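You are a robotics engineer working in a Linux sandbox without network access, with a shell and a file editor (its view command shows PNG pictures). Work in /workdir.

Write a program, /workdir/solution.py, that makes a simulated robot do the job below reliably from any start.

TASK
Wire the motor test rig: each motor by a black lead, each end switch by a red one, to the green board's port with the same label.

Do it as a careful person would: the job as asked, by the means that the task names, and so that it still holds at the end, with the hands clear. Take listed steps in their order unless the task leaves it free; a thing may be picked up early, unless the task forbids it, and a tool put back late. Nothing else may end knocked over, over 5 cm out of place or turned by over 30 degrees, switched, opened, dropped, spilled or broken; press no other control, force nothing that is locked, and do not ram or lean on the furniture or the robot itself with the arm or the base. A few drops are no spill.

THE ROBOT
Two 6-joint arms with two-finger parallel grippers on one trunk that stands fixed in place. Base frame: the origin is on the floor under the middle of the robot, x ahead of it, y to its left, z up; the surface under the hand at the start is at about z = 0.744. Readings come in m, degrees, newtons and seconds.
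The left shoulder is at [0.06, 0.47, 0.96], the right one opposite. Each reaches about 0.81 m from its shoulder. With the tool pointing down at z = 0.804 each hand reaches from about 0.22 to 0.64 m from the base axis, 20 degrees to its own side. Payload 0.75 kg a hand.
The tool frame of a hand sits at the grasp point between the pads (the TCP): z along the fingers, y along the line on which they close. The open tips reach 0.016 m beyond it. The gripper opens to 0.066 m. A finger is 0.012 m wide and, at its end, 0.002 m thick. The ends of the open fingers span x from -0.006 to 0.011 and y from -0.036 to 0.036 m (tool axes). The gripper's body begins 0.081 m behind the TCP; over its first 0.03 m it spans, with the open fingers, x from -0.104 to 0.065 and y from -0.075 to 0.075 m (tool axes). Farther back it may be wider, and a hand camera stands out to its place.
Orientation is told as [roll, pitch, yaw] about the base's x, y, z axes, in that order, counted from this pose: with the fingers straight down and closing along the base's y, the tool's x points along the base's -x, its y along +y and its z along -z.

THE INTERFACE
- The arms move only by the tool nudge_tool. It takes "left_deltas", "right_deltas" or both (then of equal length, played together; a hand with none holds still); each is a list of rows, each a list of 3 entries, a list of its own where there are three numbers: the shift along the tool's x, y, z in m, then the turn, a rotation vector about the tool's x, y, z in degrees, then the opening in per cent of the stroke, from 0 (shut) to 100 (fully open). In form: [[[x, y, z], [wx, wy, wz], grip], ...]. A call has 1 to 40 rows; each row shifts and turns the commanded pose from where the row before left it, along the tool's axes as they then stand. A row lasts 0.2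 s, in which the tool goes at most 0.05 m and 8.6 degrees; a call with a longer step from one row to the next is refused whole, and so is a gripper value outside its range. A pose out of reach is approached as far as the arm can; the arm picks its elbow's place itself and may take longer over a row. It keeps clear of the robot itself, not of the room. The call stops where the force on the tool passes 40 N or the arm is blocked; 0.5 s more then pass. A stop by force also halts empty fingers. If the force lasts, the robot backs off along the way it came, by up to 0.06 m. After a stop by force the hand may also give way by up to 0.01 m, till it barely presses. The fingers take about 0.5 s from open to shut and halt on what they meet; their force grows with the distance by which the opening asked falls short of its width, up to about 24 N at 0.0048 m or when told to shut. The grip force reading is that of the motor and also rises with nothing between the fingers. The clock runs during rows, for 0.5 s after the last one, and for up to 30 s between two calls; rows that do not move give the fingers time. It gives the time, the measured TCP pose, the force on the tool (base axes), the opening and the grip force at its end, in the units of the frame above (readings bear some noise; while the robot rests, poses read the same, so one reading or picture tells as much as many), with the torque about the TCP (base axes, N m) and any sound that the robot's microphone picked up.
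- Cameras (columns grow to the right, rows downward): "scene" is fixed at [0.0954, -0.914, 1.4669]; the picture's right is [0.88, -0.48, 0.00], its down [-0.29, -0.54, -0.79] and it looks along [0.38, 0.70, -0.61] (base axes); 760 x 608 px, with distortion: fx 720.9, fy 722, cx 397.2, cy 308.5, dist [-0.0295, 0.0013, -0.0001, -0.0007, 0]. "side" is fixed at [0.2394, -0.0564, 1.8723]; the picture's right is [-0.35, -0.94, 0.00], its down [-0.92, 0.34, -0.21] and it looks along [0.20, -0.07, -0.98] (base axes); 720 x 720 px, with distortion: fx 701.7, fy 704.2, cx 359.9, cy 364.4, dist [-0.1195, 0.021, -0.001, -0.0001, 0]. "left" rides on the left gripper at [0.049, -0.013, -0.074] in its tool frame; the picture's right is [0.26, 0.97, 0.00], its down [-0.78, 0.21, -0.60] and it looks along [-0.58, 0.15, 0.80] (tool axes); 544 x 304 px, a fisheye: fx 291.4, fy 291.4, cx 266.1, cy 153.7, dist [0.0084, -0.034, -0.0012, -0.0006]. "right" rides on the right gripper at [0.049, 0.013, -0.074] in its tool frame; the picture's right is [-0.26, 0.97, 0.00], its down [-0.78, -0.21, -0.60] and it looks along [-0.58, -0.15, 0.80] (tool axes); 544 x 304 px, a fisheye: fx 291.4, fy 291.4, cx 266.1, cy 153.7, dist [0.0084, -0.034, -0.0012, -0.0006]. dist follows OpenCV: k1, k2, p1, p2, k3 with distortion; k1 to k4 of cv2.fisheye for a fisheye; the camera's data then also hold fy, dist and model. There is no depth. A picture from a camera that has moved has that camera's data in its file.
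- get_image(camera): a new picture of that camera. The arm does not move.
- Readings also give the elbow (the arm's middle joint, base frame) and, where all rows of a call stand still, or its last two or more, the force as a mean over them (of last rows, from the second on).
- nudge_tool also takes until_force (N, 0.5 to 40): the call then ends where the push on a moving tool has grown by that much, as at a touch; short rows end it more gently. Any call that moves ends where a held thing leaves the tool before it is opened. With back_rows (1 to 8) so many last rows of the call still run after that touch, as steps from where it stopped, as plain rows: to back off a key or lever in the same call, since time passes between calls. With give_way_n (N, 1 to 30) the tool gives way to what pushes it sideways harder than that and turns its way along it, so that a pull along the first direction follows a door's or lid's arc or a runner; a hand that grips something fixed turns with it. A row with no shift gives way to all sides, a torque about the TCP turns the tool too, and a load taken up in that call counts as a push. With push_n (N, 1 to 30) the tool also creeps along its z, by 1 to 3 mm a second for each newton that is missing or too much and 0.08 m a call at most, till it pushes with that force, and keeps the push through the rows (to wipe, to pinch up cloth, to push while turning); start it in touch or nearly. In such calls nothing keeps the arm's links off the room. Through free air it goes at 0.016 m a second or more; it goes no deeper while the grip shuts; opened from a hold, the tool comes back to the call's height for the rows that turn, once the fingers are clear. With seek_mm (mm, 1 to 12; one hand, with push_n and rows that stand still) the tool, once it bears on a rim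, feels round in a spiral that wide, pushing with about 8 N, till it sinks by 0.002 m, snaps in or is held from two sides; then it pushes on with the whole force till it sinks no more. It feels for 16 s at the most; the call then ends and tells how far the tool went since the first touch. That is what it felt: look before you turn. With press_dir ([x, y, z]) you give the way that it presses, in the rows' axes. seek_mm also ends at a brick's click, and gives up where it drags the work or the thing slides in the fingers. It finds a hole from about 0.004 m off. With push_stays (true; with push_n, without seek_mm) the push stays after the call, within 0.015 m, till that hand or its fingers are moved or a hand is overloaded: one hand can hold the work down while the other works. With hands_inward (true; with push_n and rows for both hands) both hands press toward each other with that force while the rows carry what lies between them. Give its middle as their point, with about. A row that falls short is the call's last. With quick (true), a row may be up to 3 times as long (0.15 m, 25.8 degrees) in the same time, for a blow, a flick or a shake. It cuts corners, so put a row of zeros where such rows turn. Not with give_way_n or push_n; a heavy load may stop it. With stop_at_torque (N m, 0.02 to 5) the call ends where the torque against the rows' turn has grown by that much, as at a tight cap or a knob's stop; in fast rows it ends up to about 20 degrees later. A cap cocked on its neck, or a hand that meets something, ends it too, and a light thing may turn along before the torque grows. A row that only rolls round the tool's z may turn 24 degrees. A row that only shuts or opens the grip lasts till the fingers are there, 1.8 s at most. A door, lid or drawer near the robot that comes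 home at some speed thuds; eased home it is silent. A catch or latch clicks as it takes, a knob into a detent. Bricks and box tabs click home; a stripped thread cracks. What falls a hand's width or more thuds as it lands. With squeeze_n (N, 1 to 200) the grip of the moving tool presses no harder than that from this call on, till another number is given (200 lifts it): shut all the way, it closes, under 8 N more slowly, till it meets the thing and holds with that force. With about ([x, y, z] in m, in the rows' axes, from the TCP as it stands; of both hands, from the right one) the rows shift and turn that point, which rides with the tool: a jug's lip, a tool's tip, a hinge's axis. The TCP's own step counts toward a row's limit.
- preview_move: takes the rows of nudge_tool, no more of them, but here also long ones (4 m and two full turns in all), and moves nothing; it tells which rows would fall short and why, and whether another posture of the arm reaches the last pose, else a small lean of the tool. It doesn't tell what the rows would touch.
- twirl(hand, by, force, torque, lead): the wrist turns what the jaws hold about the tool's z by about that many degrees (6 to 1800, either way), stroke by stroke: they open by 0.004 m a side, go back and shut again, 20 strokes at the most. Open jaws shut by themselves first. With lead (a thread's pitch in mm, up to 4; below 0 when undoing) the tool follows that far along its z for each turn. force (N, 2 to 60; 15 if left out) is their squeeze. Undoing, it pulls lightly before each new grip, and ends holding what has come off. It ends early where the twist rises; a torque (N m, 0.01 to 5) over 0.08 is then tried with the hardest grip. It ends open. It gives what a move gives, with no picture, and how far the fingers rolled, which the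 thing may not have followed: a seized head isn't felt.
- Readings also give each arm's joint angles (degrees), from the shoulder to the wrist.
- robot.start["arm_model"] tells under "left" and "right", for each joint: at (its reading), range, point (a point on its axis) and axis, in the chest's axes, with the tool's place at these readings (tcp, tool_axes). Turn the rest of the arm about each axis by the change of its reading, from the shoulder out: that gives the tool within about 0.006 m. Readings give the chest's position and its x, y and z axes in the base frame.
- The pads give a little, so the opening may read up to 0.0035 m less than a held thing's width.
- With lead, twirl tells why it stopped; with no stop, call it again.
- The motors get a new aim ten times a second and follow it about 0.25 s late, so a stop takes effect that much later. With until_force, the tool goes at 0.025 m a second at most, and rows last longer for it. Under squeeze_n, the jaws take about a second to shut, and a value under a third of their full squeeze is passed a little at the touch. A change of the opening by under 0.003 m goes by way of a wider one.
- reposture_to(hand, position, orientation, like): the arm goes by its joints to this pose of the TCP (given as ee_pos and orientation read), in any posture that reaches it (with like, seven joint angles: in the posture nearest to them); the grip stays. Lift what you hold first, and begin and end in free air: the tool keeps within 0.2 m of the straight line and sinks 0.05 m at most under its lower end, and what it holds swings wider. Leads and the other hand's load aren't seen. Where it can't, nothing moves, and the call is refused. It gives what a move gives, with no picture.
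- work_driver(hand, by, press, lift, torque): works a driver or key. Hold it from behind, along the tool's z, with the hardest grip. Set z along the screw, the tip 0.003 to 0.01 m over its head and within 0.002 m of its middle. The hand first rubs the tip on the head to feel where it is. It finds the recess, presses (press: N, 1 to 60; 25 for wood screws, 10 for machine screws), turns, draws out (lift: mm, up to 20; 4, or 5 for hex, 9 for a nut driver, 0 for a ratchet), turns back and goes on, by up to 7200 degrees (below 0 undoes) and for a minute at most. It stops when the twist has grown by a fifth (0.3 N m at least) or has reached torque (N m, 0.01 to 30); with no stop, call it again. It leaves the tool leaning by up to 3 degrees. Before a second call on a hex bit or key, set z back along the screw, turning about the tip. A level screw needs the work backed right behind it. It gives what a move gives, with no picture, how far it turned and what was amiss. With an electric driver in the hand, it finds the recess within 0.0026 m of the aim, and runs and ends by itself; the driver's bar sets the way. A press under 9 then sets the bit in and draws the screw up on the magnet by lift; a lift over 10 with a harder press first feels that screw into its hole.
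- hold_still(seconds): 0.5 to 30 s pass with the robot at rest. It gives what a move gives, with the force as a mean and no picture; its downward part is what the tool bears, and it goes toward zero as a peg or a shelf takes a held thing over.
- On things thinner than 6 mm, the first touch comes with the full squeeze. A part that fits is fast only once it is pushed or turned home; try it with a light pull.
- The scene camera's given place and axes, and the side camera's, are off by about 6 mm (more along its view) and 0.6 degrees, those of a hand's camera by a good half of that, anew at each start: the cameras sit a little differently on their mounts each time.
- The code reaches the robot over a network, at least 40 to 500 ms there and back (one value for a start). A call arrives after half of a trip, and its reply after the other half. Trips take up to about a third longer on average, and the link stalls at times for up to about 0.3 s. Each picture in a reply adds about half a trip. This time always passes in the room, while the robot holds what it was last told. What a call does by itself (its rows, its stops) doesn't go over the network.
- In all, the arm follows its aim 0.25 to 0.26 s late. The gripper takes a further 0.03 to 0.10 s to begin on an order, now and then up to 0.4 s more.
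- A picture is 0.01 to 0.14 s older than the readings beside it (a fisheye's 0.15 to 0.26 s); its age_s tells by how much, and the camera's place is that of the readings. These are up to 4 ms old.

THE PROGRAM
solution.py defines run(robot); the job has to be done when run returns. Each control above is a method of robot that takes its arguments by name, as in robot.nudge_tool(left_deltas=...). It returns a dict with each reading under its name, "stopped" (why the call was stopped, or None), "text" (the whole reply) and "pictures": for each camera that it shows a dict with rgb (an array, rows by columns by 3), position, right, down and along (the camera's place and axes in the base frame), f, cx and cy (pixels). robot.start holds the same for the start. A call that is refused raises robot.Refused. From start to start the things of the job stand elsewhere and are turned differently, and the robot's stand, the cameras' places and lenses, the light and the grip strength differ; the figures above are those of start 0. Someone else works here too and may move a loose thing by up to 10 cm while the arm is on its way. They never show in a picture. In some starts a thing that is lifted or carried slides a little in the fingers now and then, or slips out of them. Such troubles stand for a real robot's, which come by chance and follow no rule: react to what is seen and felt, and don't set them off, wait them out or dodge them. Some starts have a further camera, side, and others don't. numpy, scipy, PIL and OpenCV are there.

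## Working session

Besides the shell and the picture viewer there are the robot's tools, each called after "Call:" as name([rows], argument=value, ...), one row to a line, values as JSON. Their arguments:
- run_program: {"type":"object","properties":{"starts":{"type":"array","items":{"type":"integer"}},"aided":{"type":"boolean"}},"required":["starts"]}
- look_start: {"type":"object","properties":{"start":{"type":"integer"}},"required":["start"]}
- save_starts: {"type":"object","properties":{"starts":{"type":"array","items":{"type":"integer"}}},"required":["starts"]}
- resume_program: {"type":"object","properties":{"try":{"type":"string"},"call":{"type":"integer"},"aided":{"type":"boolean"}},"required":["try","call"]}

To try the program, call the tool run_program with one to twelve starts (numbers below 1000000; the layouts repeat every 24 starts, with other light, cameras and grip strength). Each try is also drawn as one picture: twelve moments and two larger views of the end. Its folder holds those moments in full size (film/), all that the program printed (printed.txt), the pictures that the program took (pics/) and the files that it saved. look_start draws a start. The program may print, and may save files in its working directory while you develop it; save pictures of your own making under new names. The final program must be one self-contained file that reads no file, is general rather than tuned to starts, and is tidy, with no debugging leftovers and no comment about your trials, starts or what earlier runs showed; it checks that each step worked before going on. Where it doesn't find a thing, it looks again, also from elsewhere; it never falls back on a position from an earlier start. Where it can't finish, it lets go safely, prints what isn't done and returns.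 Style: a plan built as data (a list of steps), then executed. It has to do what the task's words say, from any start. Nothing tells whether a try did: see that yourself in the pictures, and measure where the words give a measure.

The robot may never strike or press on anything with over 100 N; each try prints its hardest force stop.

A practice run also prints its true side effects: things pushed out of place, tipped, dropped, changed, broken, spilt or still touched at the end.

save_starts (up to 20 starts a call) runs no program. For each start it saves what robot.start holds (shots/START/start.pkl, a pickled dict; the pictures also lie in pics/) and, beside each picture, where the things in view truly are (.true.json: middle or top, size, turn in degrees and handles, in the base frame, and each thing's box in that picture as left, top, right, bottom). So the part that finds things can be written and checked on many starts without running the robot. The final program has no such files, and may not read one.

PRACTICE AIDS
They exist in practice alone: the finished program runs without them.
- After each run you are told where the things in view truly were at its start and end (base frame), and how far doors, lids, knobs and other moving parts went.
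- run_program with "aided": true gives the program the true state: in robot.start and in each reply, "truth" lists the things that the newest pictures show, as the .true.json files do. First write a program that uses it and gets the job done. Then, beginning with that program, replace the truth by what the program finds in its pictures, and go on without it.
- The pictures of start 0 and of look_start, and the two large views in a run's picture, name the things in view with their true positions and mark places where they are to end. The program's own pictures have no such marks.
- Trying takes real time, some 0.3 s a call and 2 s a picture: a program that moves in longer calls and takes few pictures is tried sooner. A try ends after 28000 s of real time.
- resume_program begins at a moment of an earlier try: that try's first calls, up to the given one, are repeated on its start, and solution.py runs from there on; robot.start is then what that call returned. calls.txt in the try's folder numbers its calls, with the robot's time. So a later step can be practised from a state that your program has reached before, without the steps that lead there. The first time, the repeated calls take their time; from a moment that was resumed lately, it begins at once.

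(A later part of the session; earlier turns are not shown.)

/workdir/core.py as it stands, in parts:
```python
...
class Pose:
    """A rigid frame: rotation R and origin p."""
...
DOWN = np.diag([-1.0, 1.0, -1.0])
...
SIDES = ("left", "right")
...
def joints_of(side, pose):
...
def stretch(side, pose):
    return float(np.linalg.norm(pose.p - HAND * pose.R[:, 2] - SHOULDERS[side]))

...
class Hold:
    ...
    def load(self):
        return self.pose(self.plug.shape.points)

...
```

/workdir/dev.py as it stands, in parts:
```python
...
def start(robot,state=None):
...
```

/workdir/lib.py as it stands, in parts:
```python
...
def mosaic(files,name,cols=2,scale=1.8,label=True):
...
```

View /workdir/v/a.png

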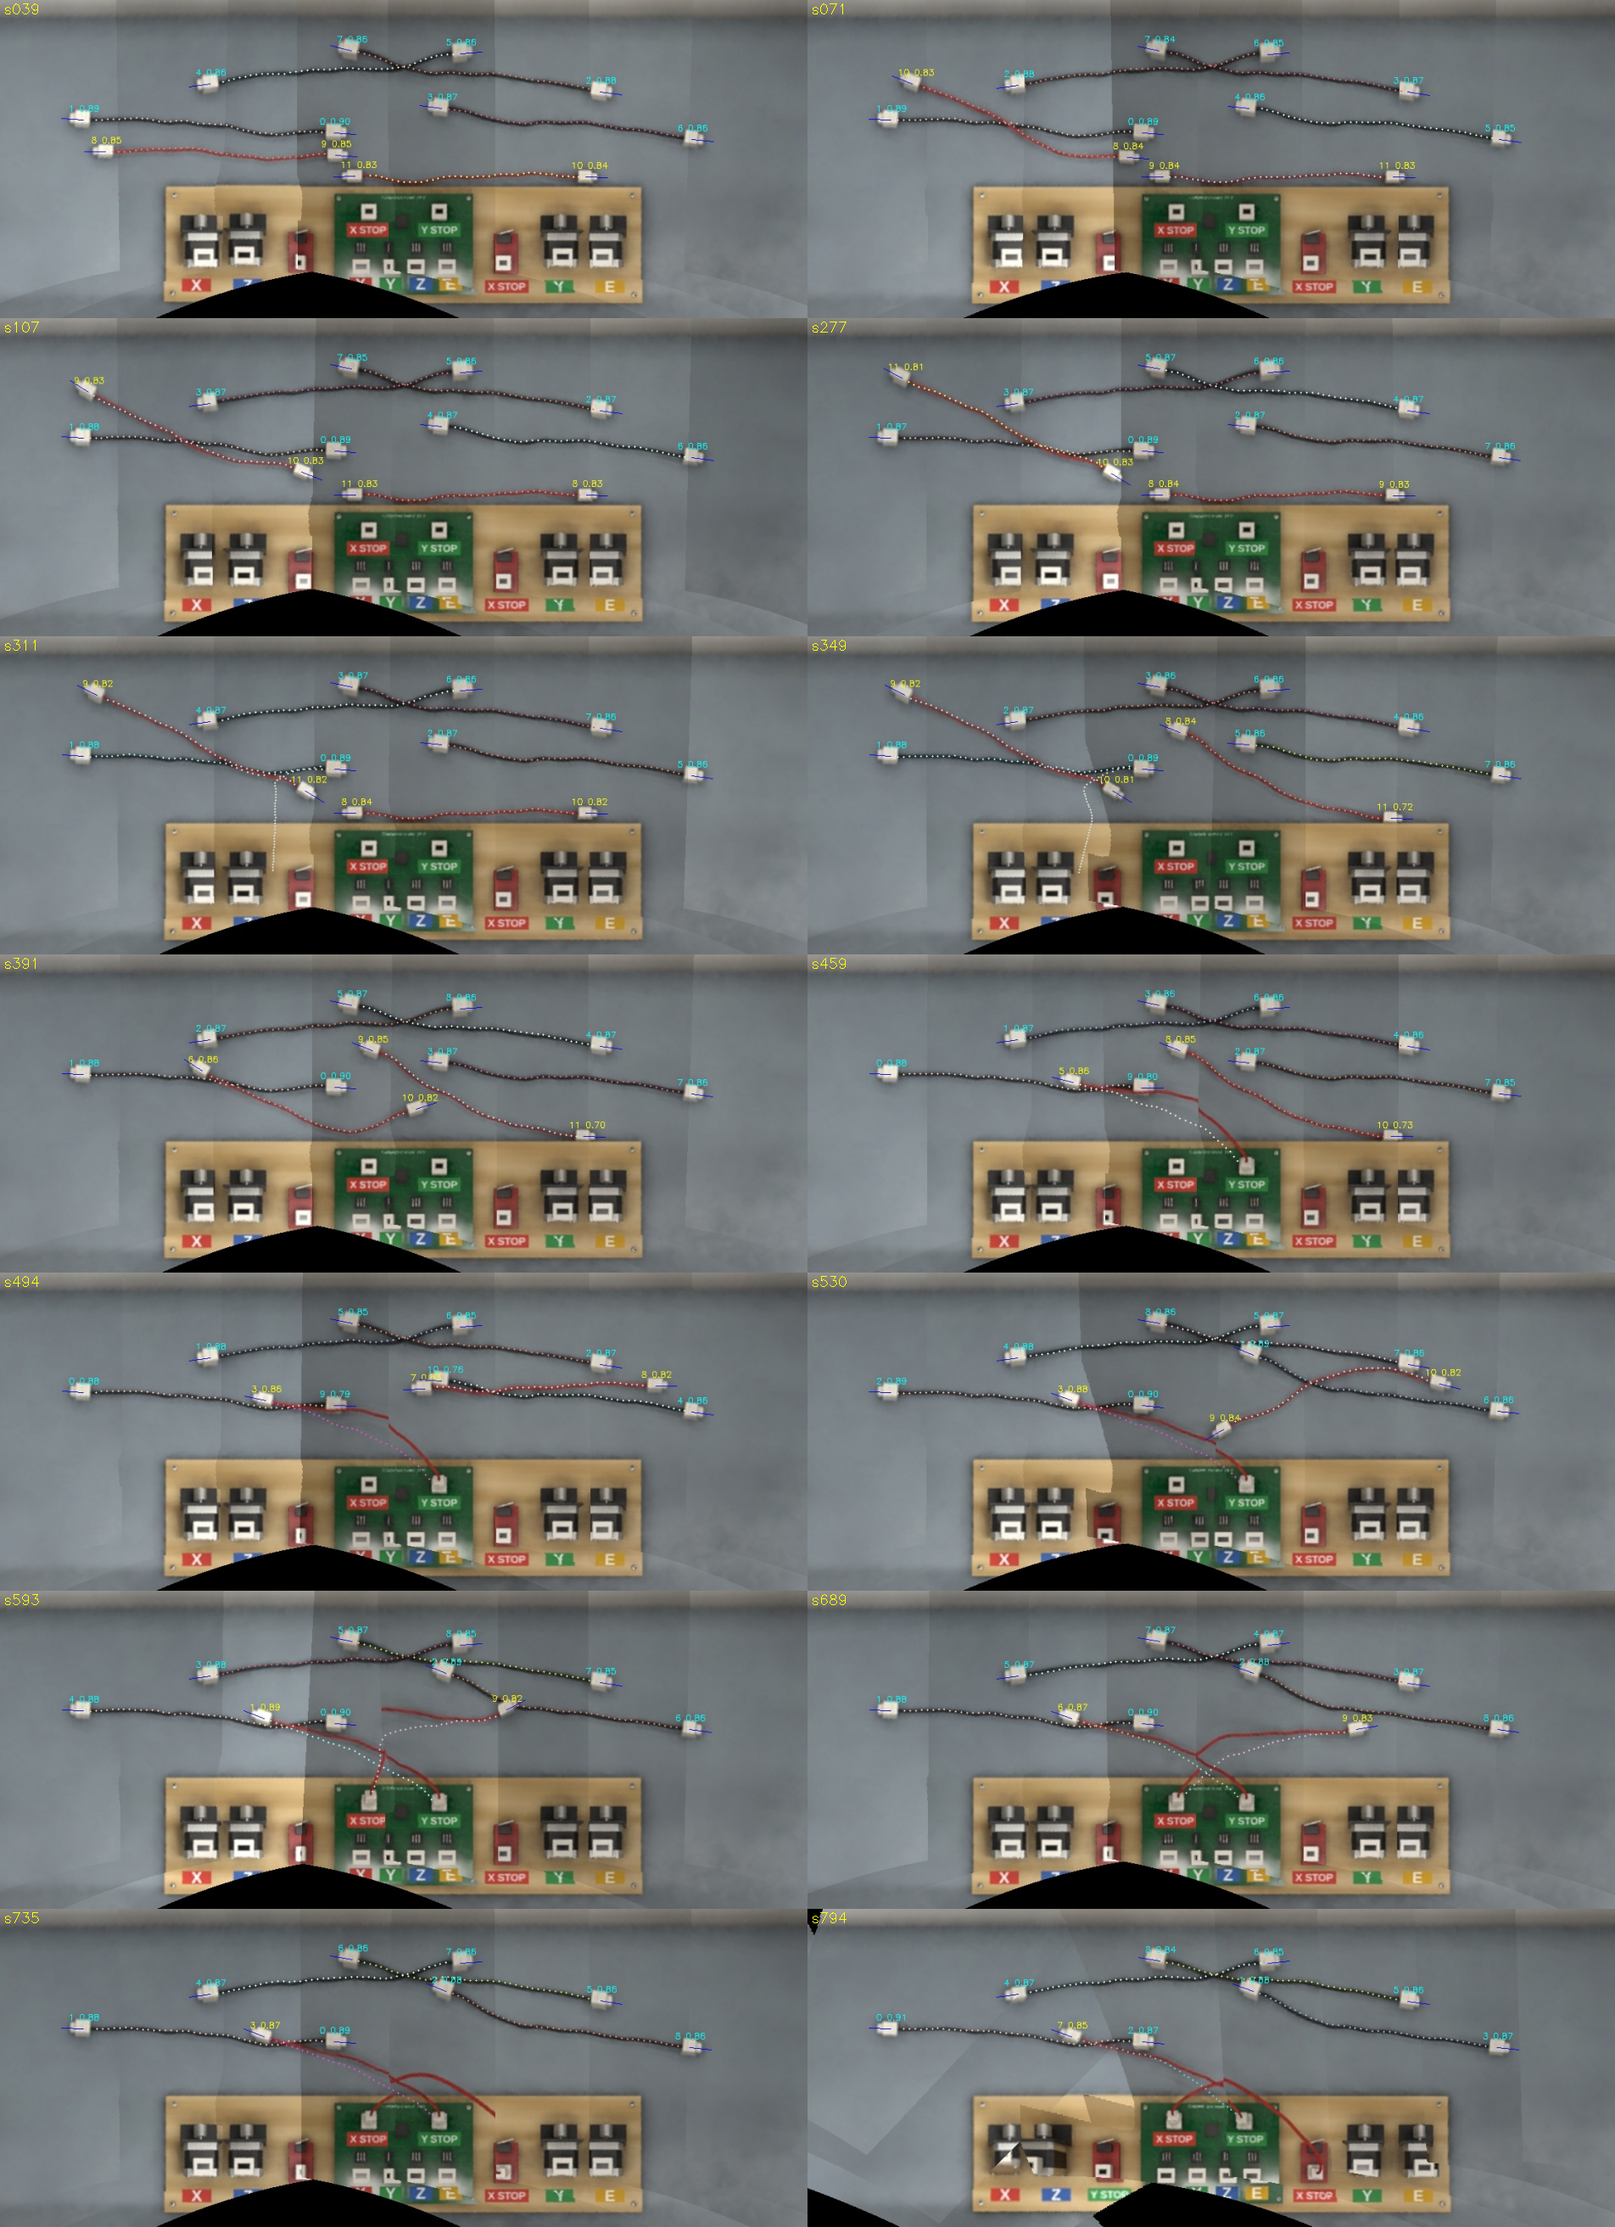

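```bash
cd /workdir; awk '/#718 advance/,0' runs/024_start7/log.txt | cut -c1-170 | grep -v "look . [0-9]" | sed -n '9,75p'; python3 -c "
from lib import *
d='runs/024_start7/'
import glob
print(sorted(glob.glob(d+'d7*.jpg')))"
```

```text
    #732 nud l 9  [0.3298, 0.2537, 0.9784] [1.1, 11.8, -2.1] F [2.6, -1.8, 0.8] op 0.0661 q [5.6, 85.5, 32.3] t 1647.5
    #734 nud l 9  [0.329, 0.3885, 0.982] [0.6, 11.8, -2.3] F [2.2, -0.8, 0.3] op 0.0661 q [2.1, 85.0, 12.5] t 1650.8
   survey s735 views 8 plugs 9 mated 8 wall 0.320 minscore 0.86 norig 0 [(5, 'r[163.3 193.9   5.4]h69')]
> #735 pick(r[163.3 193.9   5.4]h69,10) 
    #736 nud l 25  [0.4873, 0.1011, 0.8182] [-0.9, 24.2, -112.9] F [0.0, 0.0, 0.9] op 0.045 q [-21.5, 96.3, -64.8] t 1666.2
    #737 look l None pinch [164.  186.8  63.8]
   rest#737 r[163.3 193.6   5.3]h70 tilt[0.  0.5] moved[-0.1 -0.3 -0. ] sc 0.78
    #738 nud l 6  [0.4822, 0.0985, 0.7725] [3.6, 30.8, -110.5] F [1.2, -1.3, 1.0] op 0.045 q [-28.2, 91.1, -57.7] t 1669.0
     err [-1.7 -2.2 -5.7] goal [161.2 188.1  24.5]
    #739 look l None pinch [160.1 185.2  19.1]
   rest#739 r[163.4 194.1   5.1]h70 tilt[1.4 2.5] moved[0.1 0.4 0.2] sc 0.77
    #740 nud l 4  [0.481, 0.1003, 0.7651] [3.1, 31.2, -111.1] F [-2.7, 4.9, 1.6] op 0.0268 q [-28.4, 90.6, -57.7] t 1670.6
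    #741 nud l 3  [0.4815, 0.0977, 0.7666] [4.1, 31.5, -110.5] F [-0.2, 1.3, 1.4] op 0.0268 q [-29.0, 90.6, -57.1] t 1672.0
    #742 nud l 4  [0.4814, 0.0967, 0.7669] [4.1, 31.4, -110.6] F [0.3, -0.5, -0.8] op 0.0268 q [-28.9, 90.7, -57.3] t 1673.5
    #743 nud l 3  [0.4801, 0.0951, 0.7676] [4.4, 31.3, -110.7] F [5.2, -5.4, -1.5] op 0.0268 q [-29.0, 90.1, -57.0] t 1674.8
     err [-3.8 -6.   8.9] goal [161.5 188.5   5. ]
    #744 nud l 4  [0.4801, 0.0949, 0.7676] [4.6, 31.2, -110.5] F [4.6, -6.2, -1.6] op 0.0 q [-29.0, 90.0, -56.8] t 1676.5
    #745 nud l 5  [0.4823, 0.0919, 0.8165] [4.5, 31.3, -110.4] F [-0.6, 1.5, 0.3] op 0.0 q [-29.2, 96.4, -60.2] t 1678.5
< #745 grip TROUBLE the fingers hold no plug
< #745 pick TROUBLE the fingers hold no plug
    #746 nud l 3 {'squeeze_n': 200} [0.4824, 0.0928, 0.8176] [4.5, 31.5, -110.3] F [-1.8, 4.0, 0.9] op 0.036 q [-29.4, 96.8, -60.3] t 1680.0
    #747 nud l 6  [0.485, 0.0892, 0.874] [5.2, 30.9, -110.6] F [-1.8, 1.2, -0.2] op 0.036 q [-30.4, 106.3, -66.5] t 1682.0
< #747 advance TROUBLE the fingers hold no plug
Another go is needed: the fingers hold no plug
> #747 advance(10) t=1682 real=2589 filled=[4, 5, 11]
    #748 nud l 26  [0.4851, 0.0899, 0.8699] [4.8, 31.3, -111.0] F [1.7, -3.1, -0.8] op 0.0659 q [-30.5, 105.9, -66.6] t 1683.5
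    #750 nud l 9  [0.4821, 0.0893, 0.8762] [4.4, 30.4, -111.0] F [2.5, -3.5, -1.2] op 0.0659 q [-29.5, 105.7, -66.1] t 1685.2
    #752 nud l 9  [0.4773, 0.0893, 0.8807] [3.2, 29.7, -111.0] F [-0.6, 0.4, -1.4] op 0.0659 q [-28.5, 107.4, -66.3] t 1686.8
    #754 nud l 9  [0.4759, 0.0881, 0.8886] [3.5, 28.7, -111.0] F [3.2, -4.6, -0.2] op 0.0659 q [-27.6, 106.6, -65.9] t 1688.3
    #755 nud r 24  [0.3243, -0.0584, 0.9865] [-2.1, 7.5, 0.5] F [-2.5, -5.0, -1.5] op 0.0659 q [4.9, 96.4, 54.9] t 1693.3
    #757 nud r 9  [0.332, -0.1877, 0.9841] [-2.4, 8.2, 1.3] F [2.4, 3.1, -0.2] op 0.0659 q [3.9, 86.5, 42.2] t 1696.4
    #759 nud r 9  [0.3392, -0.3243, 0.9868] [-2.4, 8.5, 1.4] F [1.9, 2.1, 0.5] op 0.0659 q [1.5, 84.0, 24.7] t 1699.4
    #761 nud r 9  [0.3469, -0.4599, 0.9885] [-2.9, 9.0, 1.5] F [2.0, 0.0, 0.3] op 0.0659 q [-2.6, 83.9, 2.5] t 1702.5
    #763 nud r 9  [0.3478, -0.5941, 0.988] [-2.6, 10.4, 1.6] F [-2.9, 1.3, -1.3] op 0.0659 q [-6.2, 84.0, -20.2] t 1705.6
   survey s764 views 8 plugs 6 mated 2 wall 0.320 minscore 0.78 norig 0 [(5, 'r[162.7 194.5   5.6]h70')]
> #764 pick(r[162.7 194.5   5.6]h70,10) 
    #765 nud r 7  [0.3035, -0.5643, 1.0586] [-2.5, 0.0, 1.5] F [1.5, -0.3, 0.6] op 0.0659 q [-2.3, 88.2, -20.9] t 1717.3
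    #766 nud l 24  [0.352, 0.1007, 0.808] [-3.0, 34.0, -154.2] F [11.9, -7.4, 13.1] op 0.0431 q [-38.9, 62.7, -66.3] t 1720.2
   rest#767 r[153.7 185.5   5.6]h81 tilt[0.6 0. ] moved[-11.   -8.5   0. ] sc 0.30
    #768 nud l 20  [0.3519, 0.1007, 0.808] [-3.0, 34.1, -154.4] F [12.1, -7.1, 13.8] op 0.043 q [-39.0, 62.6, -66.4] t 1722.4
     err [-127.8   -5.    30.2] goal [160.7 188.9  24.6]
   rest#769 r[159.7 191.5   5.6]h66 tilt[0.6 0. ] moved[-2.4 -3.3  0. ] sc 0.30
    #770 nud l 20  [0.3484, 0.1068, 0.8077] [-4.7, 34.2, -154.7] F [6.5, 2.3, 19.4] op 0.0271 q [-38.6, 63.9, -66.5] t 1724.5
    #771 nud l 21  [0.3484, 0.1069, 0.8077] [-4.7, 34.3, -154.8] F [6.6, 1.6, 18.7] op 0.027 q [-38.6, 63.9, -66.5] t 1725.5
    #772 nud l 21  [0.3484, 0.1069, 0.8077] [-4.8, 34.3, -154.8] F [6.5, 1.6, 19.2] op 0.0262 q [-38.7, 63.9, -66.5] t 1726.4
    #773 nud l 20  [0.3484, 0.1069, 0.8077] [-4.8, 34.3, -154.8] F [6.9, 1.2, 18.7] op 0.0262 q [-38.7, 63.9, -66.5] t 1727.4
     err [-131.4    1.6   49.8] goal [160.7 188.9   4.6]
    #774 nud l 4  [0.3444, 0.1125, 0.8062] [-6.3, 34.1, -154.8] F [0.4, 8.4, 21.9] op 0.0001 q [-38.0, 64.9, -66.5] t 1729.1
    #775 nud l 5  [0.3233, 0.1007, 0.8206] [-8.6, 32.3, -157.8] F [0.0, 0.1, -1.6] op 0.0001 q [-34.6, 68.5, -70.1] t 1730.8
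< #775 grip TROUBLE the fingers hold no plug
< #775 pick TROUBLE the fingers hold no plug
    #776 nud l 3 {'squeeze_n': 200} [0.3232, 0.1008, 0.8211] [-8.7, 32.4, -157.7] F [0.2, -0.5, -2.6] op 0.036 q [-34.6, 68.6, -70.1] t 1732.4
    #777 nud l 6  [0.3268, 0.0908, 0.8684] [-8.7, 32.6, -157.3] F [0.2, 0.9, -1.6] op 0.036 q [-33.2, 75.6, -74.4] t 1734.3
< #777 advance TROUBLE the fingers hold no plug
Another go is needed: the fingers hold no plug
> #777 advance(10) t=1734 real=2653 filled=[4, 5, 11]
    #778 nud l 17  [0.2301, 0.1785, 1.0358] [6.8, 19.9, -46.2] F [1.4, -3.5, 0.8] op 0.0661 q [-1.8, 106.5, 13.1] t 1738.5
    #780 nud l 9  [0.3242, 0.275, 1.0503] [6.0, 20.1, -45.6] F [2.2, -2.0, 0.4] op 0.0661 q [-7.8, 106.7, -6.7] t 1741.5
    #782 nud l 9  [0.4153, 0.3705, 1.0654] [5.5, 19.6, -45.9] F [-2.9, 1.0, -1.9] op 0.0661 q [-13.4, 107.7, -26.7] t 1744.6
    #784 nud l 9  [0.4695, 0.4803, 1.1544] [5.6, 9.8, -46.5] F [-3.5, 0.0, -1.9] op 0.0661 q [-12.1, 116.7, -48.4] t 1747.7
    #785 nud r 24  [0.3245, -0.0575, 0.9869] [-2.3, 7.5, 0.5] F [-1.9, -4.0, -1.4] op 0.0659 q [4.9, 96.9, 55.0] t 1753.3
    #787 nud r 9  [0.3316, -0.1883, 0.9844] [-2.6, 8.1, 1.4] F [2.2, 2.8, 0.0] op 0.0659 q [3.6, 86.6, 42.1] t 1756.4
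    #789 nud r 9  [0.3395, -0.3247, 0.987] [-2.5, 8.5, 1.6] F [2.5, 1.9, 1.1] op 0.0659 q [1.3, 84.0, 24.5] t 1759.4
    #791 nud r 9  [0.3459, -0.4605, 0.9883] [-2.7, 8.9, 1.3] F [3.4, 1.6, 1.0] op 0.0659 q [-2.3, 83.8, 2.3] t 1762.4
    #793 nud r 9  [0.3479, -0.5948, 0.988] [-2.8, 10.4, 1.4] F [-1.8, 1.1, -0.6] op 0.0659 q [-6.4, 84.0, -19.9] t 1765.5
   survey s794 views 8 plugs 9 mated 8 wall 0.320 minscore 0.84 norig 0 [(5, 'r[162.9 193.8   5.9]h71')]
> #794 pick(r[162.9 193.8   5.9]h71,10) 
['runs/024_start7/d701.jpg', 'runs/024_start7/d737.jpg', 'runs/024_start7/d739.jpg', 'runs/024_start7/d767.jpg', 'runs/024_start7/d769.jpg', 'runs/024_start7/d797.jpg', 'runs/024_start7/d799.jpg']
```

```bash
cd /workdir; python3 -c "
from lib import *
d='runs/024_start4/'
mosaic([d+f's{n:03d}.jpg' for n in [39,76,112,152,196,240,276,314,349,388,437,468,567,601,644,691,726,805,897,979]],'a',2,0.7)"
```

```text
(no output)
```

View /workdir/v/a.png

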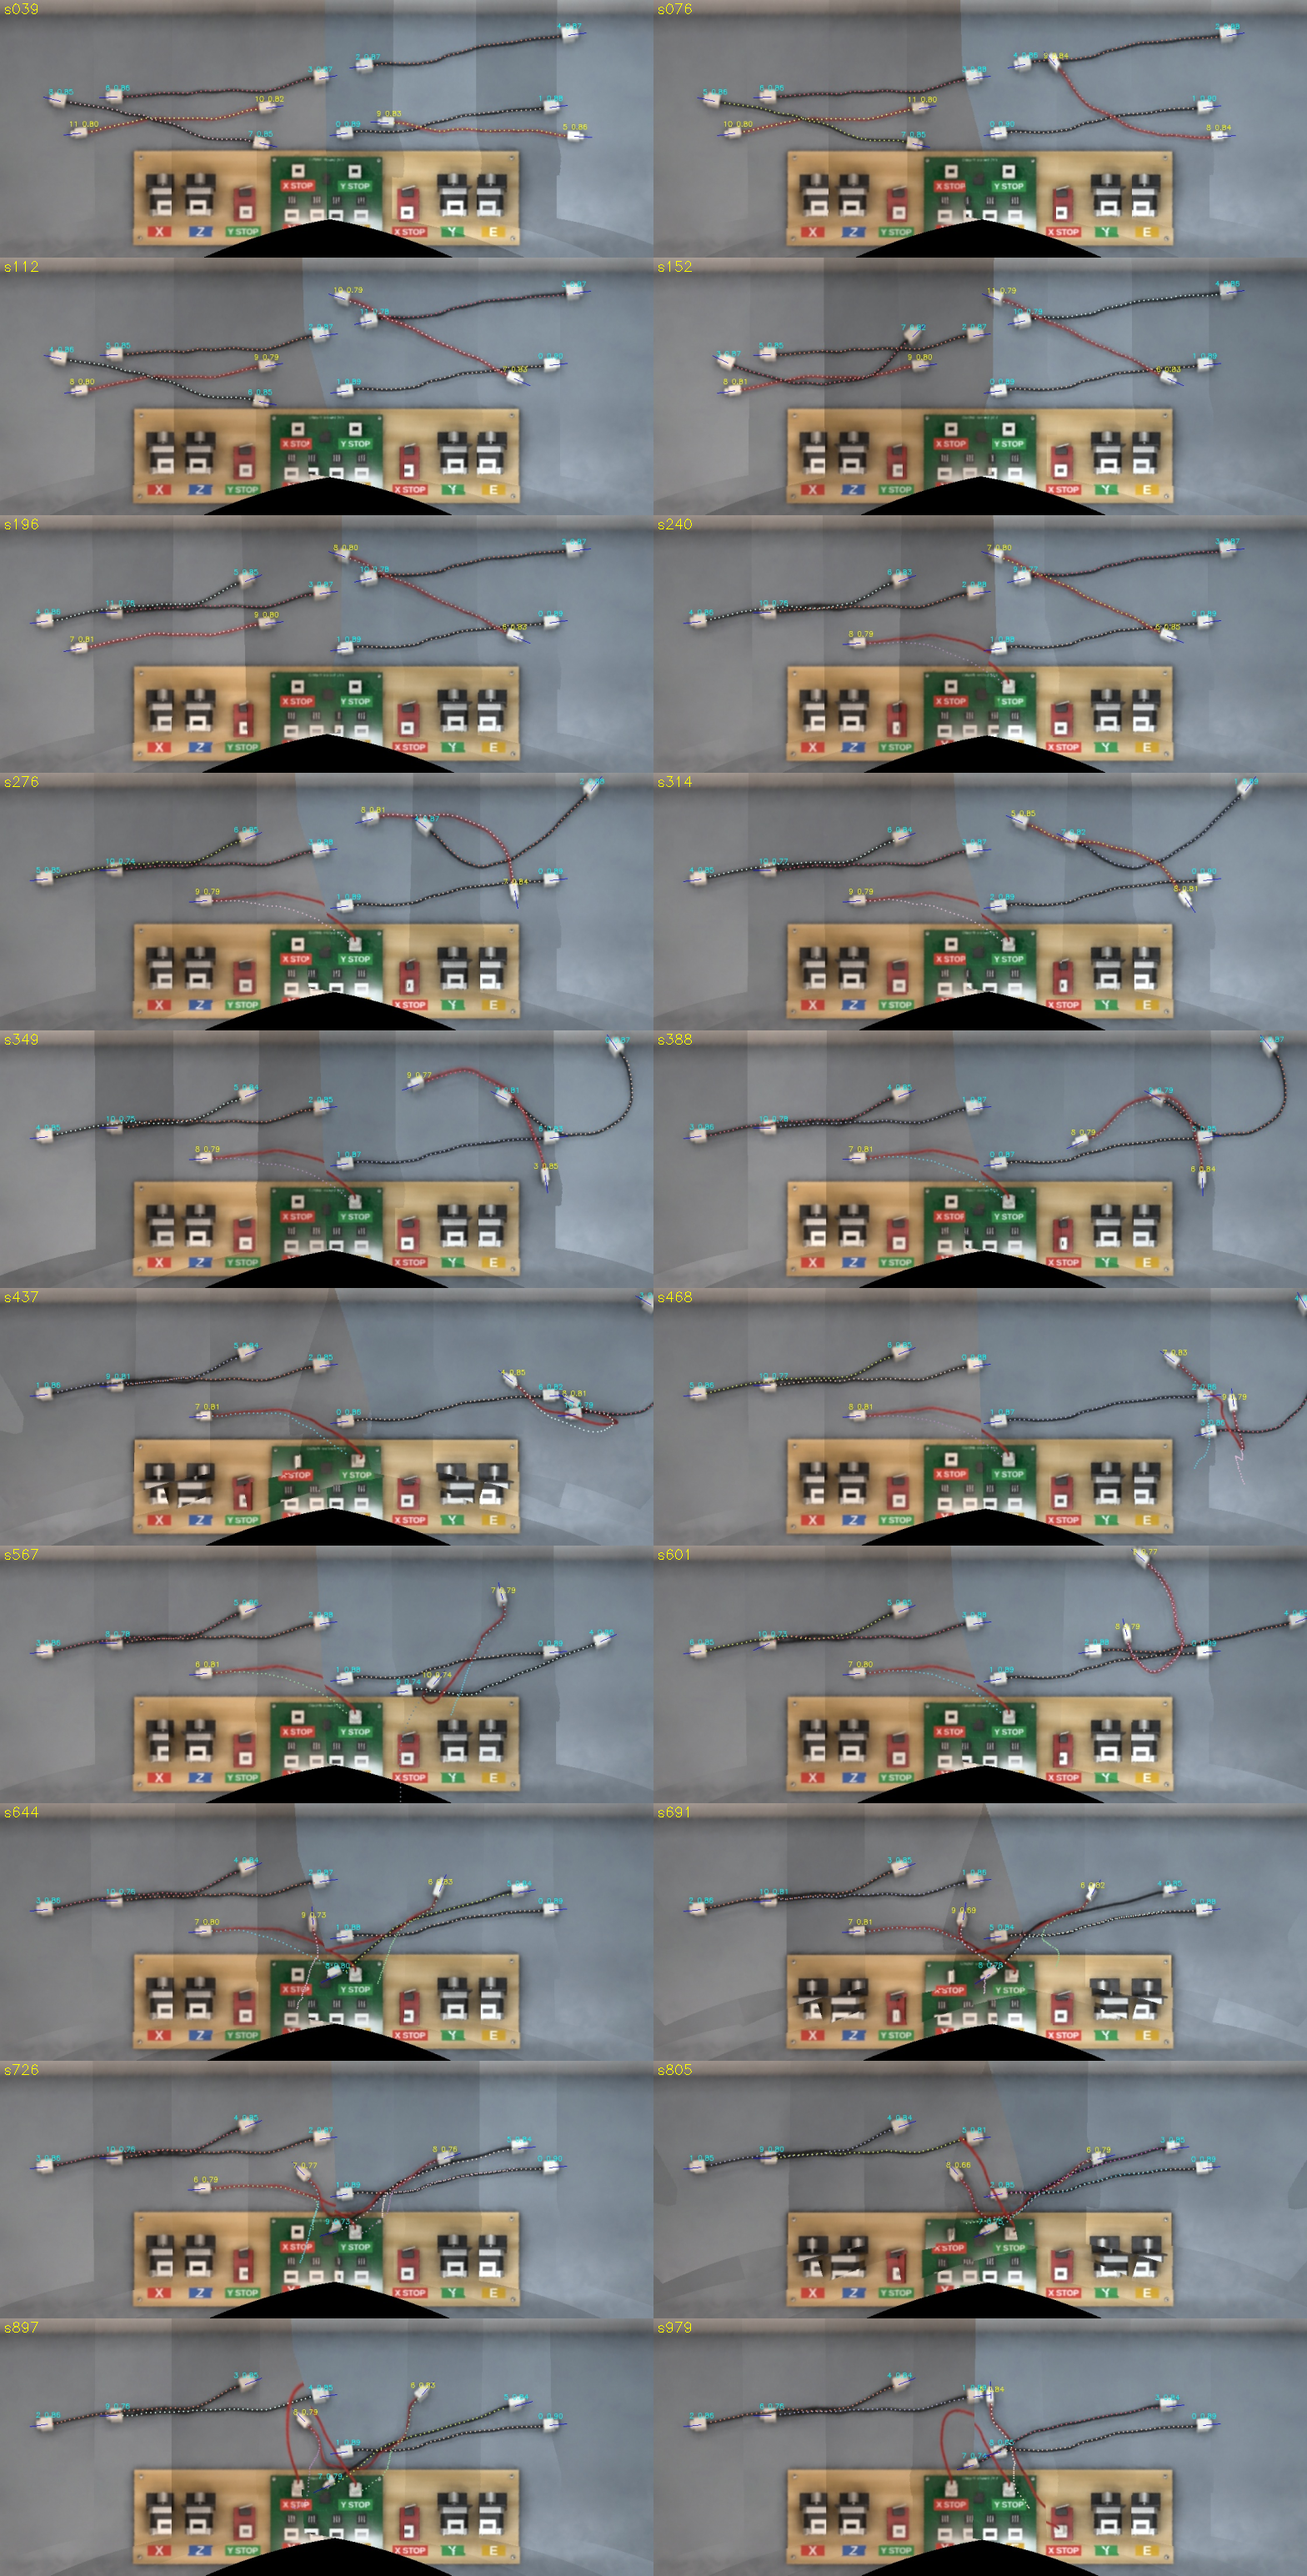

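```bash
cd /workdir; ls runs/024_start7 | grep -v '^[pds][0-9]' | grep -v '^st' | head; sed -n '736,756p' runs/024_start7/calls.txt | cut -c1-600; grep -n "#71[0-9] \|#72[0-9] " runs/024_start7/log.txt | cut -c1-160
```

```text
calls.txt
end_scene.jpg
end_side.jpg
film
film.png
log.txt
pics
printed.txt
solution.py
736 1666.2 s nudge_tool
737 1666.5 s get_image
738 1669.0 s nudge_tool
739 1669.2 s get_image
740 1670.6 s nudge_tool
741 1672.0 s nudge_tool
742 1673.5 s nudge_tool
743 1674.8 s nudge_tool
744 1676.5 s nudge_tool
745 1678.5 s nudge_tool
746 1680.0 s nudge_tool
747 1682.0 s nudge_tool
748 1683.5 s nudge_tool
749 1683.7 s get_image
750 1685.2 s nudge_tool
751 1685.4 s get_image
752 1686.8 s nudge_tool
753 1687.0 s get_image
754 1688.3 s nudge_tool
755 1693.3 s nudge_tool
756 1693.5 s get_image
1029:    #710 nud r 2 {'squeeze_n': 5} [0.302, -0.2119, 0.8036] [-0.5, -43.1, 0.8] F [1.4, -1.5, 2.9] op 0.0125 q [-84.2, 39.4, 142.7] t 1604.1
1030:    #711 nud r 7  [0.2963, -0.2128, 0.804] [0.6, -37.4, -1.4] F [1.2, -1.6, 0.9] op 0.0126 q [-75.2, 35.1, 134.0] t 1606.7
1031:    #712 nud r 4  [0.2943, -0.2112, 0.8022] [-0.4, -37.2, 0.9] F [0.3, -1.8, 5.0] op 0.0128 q [-75.4, 34.8, 132.7] t 1608.3
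1033:    #713 nud r 3 {'squeeze_n': 200} [0.2941, -0.2111, 0.802] [-0.5, -37.2, 1.1] F [2.1, -0.4, 5.3] op 0.0122 q [-75.5, 34.7, 132.7] t 1609.6
1034:  ! #714 nudge_tool heard=snap stopped=row 5 (right hand): sankhe measured one [0.0005, -0.0008, -0.0047]
1035:    #714 nud r 5 {'push_n': 14, 'seek_mm': 4} [0.2945, -0.2115, 0.7971] [-0.1, -37.6, 0.7] F [-1.8, -1.1, 3.6] op 0.012 q [-78.1, 34.6, 135.9] t 1612.6
1036:    #715 nud r 3 {'squeeze_n': 200} [0.2944, -0.2114, 0.797] [-0.1, -37.6, 0.7] F [0.7, 0.5, 0.4] op 0.0232 q [-78.1, 34.6, 135.9] t 1614.2
1037:    #716 nud r 5  [0.2664, -0.2111, 0.8348] [0.1, -37.5, 0.1] F [1.4, 1.8, -1.4] op 0.0232 q [-65.2, 39.5, 126.4] t 1615.9
1038:    #717 rep r 0  [0.266, -0.2114, 0.8346] [0.1, -37.4, 0.0] F [-0.6, -0.8, -0.8] op 0.0232 q [-65.0, 39.5, 126.3] t 1616.8
1039:    #718 nud r 18  [0.3057, -0.2194, 0.8479] [-2.5, -11.3, 0.8] F [-1.7, -1.4, 1.0] op 0.0232 q [-15.1, 43.4, 61.4] t 1621.2
1040:> #718 advance(10) t=1621 real=2528 filled=[4, 5, 11]
1041:    #719 nud r 14  [0.3286, -0.0134, 0.9762] [-2.6, 8.2, -2.8] F [-3.6, -5.9, -1.4] op 0.0659 q [6.0, 104.8, 61.1] t 1624.8
1042:    #720 look r 620 0.84 s0 [ 0.1 -0.1  0. ] pinch [ -4.5  66.3 223.2]
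1043:    #721 nud r 9  [0.327, -0.1453, 0.9731] [-3.0, 8.8, -2.0] F [2.3, 3.1, 0.3] op 0.0659 q [4.8, 87.5, 49.4] t 1627.9
1044:    #722 look r 483 0.87 s0 [-0.1 -0.3 -0.1] pinch [ -6.8 -64.1 219.6]
1045:    #723 nud r 9  [0.328, -0.2823, 0.9775] [-3.1, 9.1, -1.6] F [2.1, 0.8, 0.6] op 0.0659 q [2.7, 83.2, 34.1] t 1631.0
1046:    #724 look r 318 0.81 s0 [-0.   0.1 -0.4] pinch [  -5.8 -200.   223.4]
1047:    #725 nud r 9  [0.3269, -0.4187, 0.9797] [-3.2, 10.0, -1.4] F [2.6, 1.2, 0.8] op 0.0659 q [-0.9, 83.3, 12.8] t 1634.0
1048:    #726 look r 185 0.80 s0 [0.  0.2 0.3] pinch [  -5.5 -335.3  224.1]
1049:    #727 nud r 9  [0.3215, -0.5527, 0.9807] [-3.2, 11.4, -1.8] F [-1.9, 0.2, -1.2] op 0.0659 q [-5.5, 83.4, -11.0] t 1637.1
1050:    #728 look r 91 0.83 s0 [-0.1  0.1  0.2] pinch [  -9.2 -469.6  224. ]
1051:    #729 nud r 7  [0.2786, -0.522, 1.0523] [-3.0, 1.0, -1.9] F [2.4, -1.2, 1.7] op 0.0659 q [-3.2, 89.6, -8.7] t 1639.7
```

```bash
cd /workdir; python3 - <<'EOF'
import pickle,numpy as np
from core import *
s=pickle.load(open('shots/7/start.pkl','rb'))
for side in SIDES: print(side,[(j['at'],j['range']) for j in s['arm_model'][side]['joints']] if 'joints' in s['arm_model'][side] else s['arm_model'][side])
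np.set_printoptions(precision=1,suppress=True)
for p,o in [([0.4873, 0.1011, 0.8182],[-0.9, 24.2, -112.9]),([0.4822, 0.0985, 0.7725],[3.6, 30.8, -110.5]),([0.4801, 0.0951, 0.7676],[4.4, 31.3, -110.7]),([0.4851, 0.0899, 0.8699],[4.8, 31.3, -111.0]),([0.4759, 0.0881, 0.8886],[3.5, 28.7, -111.0])]:
    P=Pose(Rotation.from_euler('xyz',o,degrees=True).as_matrix()@DOWN,p); print(joints_of('left',P),stretch('left',P))
EOF
grep -n "#73[0-9] \|#74[0-9] " runs/024_start7/log.txt | cut -c1-160 | head -12; ls runs/024_start7/pics | head -3;  ls runs/024_start7/film | head -30
```

```text
left {'at': [44.54, 23.04, 0.0, 74.72, 0.05, 83.53, 44.3], 'range': [[-175.0, 175.0], [-104.0, 70.0], [0.0, 0.0], [2.0, 178.0], [-175.0, 175.0], [-105.0, 126.0], [-175.0, 175.0]], 'point': [[0.06, 0.47, -0.048], [0.06, 0.47, 0.0], [0.06, 0.47, 0.0], [0.1828, 0.3492, 0.2528], [0.324, 0.2102, 0.2258], [0.3946, 0.1407, 0.2123], [0.3929, 0.1423, 0.1075]], 'axis': [[0.0, 0.0, -1.0], [0.7014, 0.7128, 0.0], [0.0, 0.0, 0.0], [0.7014, 0.7128, 0.0], [-0.7062, 0.695, 0.135], [0.7013, 0.7129, -0.0008], [0.0166, -0.0152, 0.9997]], 'slides': [False, False, False, False, False, False, False], 'tcp': [0.3914, 0.1437, 0.0126], 'tool_axes': [[-0.9999, 0.0032, 0.0159], [0.0034, 0.9999, 0.0151], [-0.0158, 0.0152, -0.9998]]}
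right {'at': [50.75, 10.7, 0.0, 75.68, 0.04, 94.92, 50.53], 'range': [[-175.0, 175.0], [-104.0, 70.0], [0.0, 0.0], [2.0, 178.0], [-175.0, 175.0], [-105.0, 126.0], [-175.0, 175.0]], 'point': [[0.06, -0.47, -0.048], [0.06, -0.47, 0.0], [0.06, -0.47, 0.0], [0.1323, -0.3815, 0.2837], [0.2586, -0.227, 0.2963], [0.3217, -0.1497, 0.3026], [0.3201, -0.1515, 0.1979]], 'axis': [[0.0, 0.0, 1.0], [-0.7744, 0.6327, 0.0], [0.0, 0.0, 0.0], [-0.7744, 0.6327, 0.0], [0.6314, 0.7729, 0.063], [-0.7744, 0.6326, 0.0007], [-0.015, -0.0172, -0.9997]], 'slides': [False, False, False, False, False, False, False], 'tcp': [0.3188, -0.1531, 0.1029], 'tool_axes': [[-0.9999, -0.0029, 0.0142], [-0.0032, 0.9998, -0.0172], [-0.0142, -0.0172, -0.9998]]}
[-48.2 -12.4  17.2  21.5  96.4  64.8] 0.5990654800946655
[-51.   -8.9  21.1  28.2  91.1  57.7] 0.595678278326377
[-51.6  -8.6  21.6  28.9  90.2  57. ] 0.5951938275014534
[-51.7  -9.5   3.8  30.5 106.   66.6] 0.605566185971054
[-51.6 -13.2   6.7  27.6 106.8  66. ] 0.604873870953526
1052:    #730 nud l 20  [0.3296, 0.1245, 0.9784] [1.9, 11.4, -2.3] F [-2.3, 2.1, -0.7] op 0.0661 q [7.0, 91.9, 46.0] t 1644.5
1053:    #731 look l 337 0.84 s0 [-0.  -0.3 -0.3] pinch [ -3.7 202.3 223.4]
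1054:    #732 nud l 9  [0.3298, 0.2537, 0.9784] [1.1, 11.8, -2.1] F [2.6, -1.8, 0.8] op 0.0661 q [5.6, 85.5, 32.3] t 1647.5
1055:    #733 look l 179 0.82 s0 [-0.   0.1 -0. ] pinch [ -2.9 332.  222.5]
1056:    #734 nud l 9  [0.329, 0.3885, 0.982] [0.6, 11.8, -2.3] F [2.2, -0.8, 0.3] op 0.0661 q [2.1, 85.0, 12.5] t 1650.8
1057:    #735 look l 95 0.95 s0 [0.1 0.2 0.2] pinch [ -3.  467.5 225.8]
1059:> #735 pick(r[163.3 193.9   5.4]h69,10) 
1060:    #736 nud l 25  [0.4873, 0.1011, 0.8182] [-0.9, 24.2, -112.9] F [0.0, 0.0, 0.9] op 0.045 q [-21.5, 96.3, -64.8] t 1666.2
1061:    #737 look l None pinch [164.  186.8  63.8]
1062:   rest#737 r[163.3 193.6   5.3]h70 tilt[0.  0.5] moved[-0.1 -0.3 -0. ] sc 0.78
1063:    #738 nud l 6  [0.4822, 0.0985, 0.7725] [3.6, 30.8, -110.5] F [1.2, -1.3, 1.0] op 0.045 q [-28.2, 91.1, -57.7] t 1669.0
1065:    #739 look l None pinch [160.1 185.2  19.1]
000_left.json
000_left.png
000_right.json
00_0s.png
01_53s.png
02_113s.png
03_161s.png
04_264s.png
05_421s.png
06_655s.png
07_859s.png
08_1065s.png
09_1260s.png
10_1569s.png
11_1795s.png
```

```bash
cd /workdir; python3 -c "
from lib import *
d='runs/024_start22/'
mosaic([d+f's{n:03d}.jpg' for n in [48,78,110,148,184,233,289,343]]+['runs/024_start17/'+f's{n:03d}.jpg' for n in [48-1,133,248,352,445,544,605,665,806,869]],'a',2,0.7)"
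```

```text
(no output)
```

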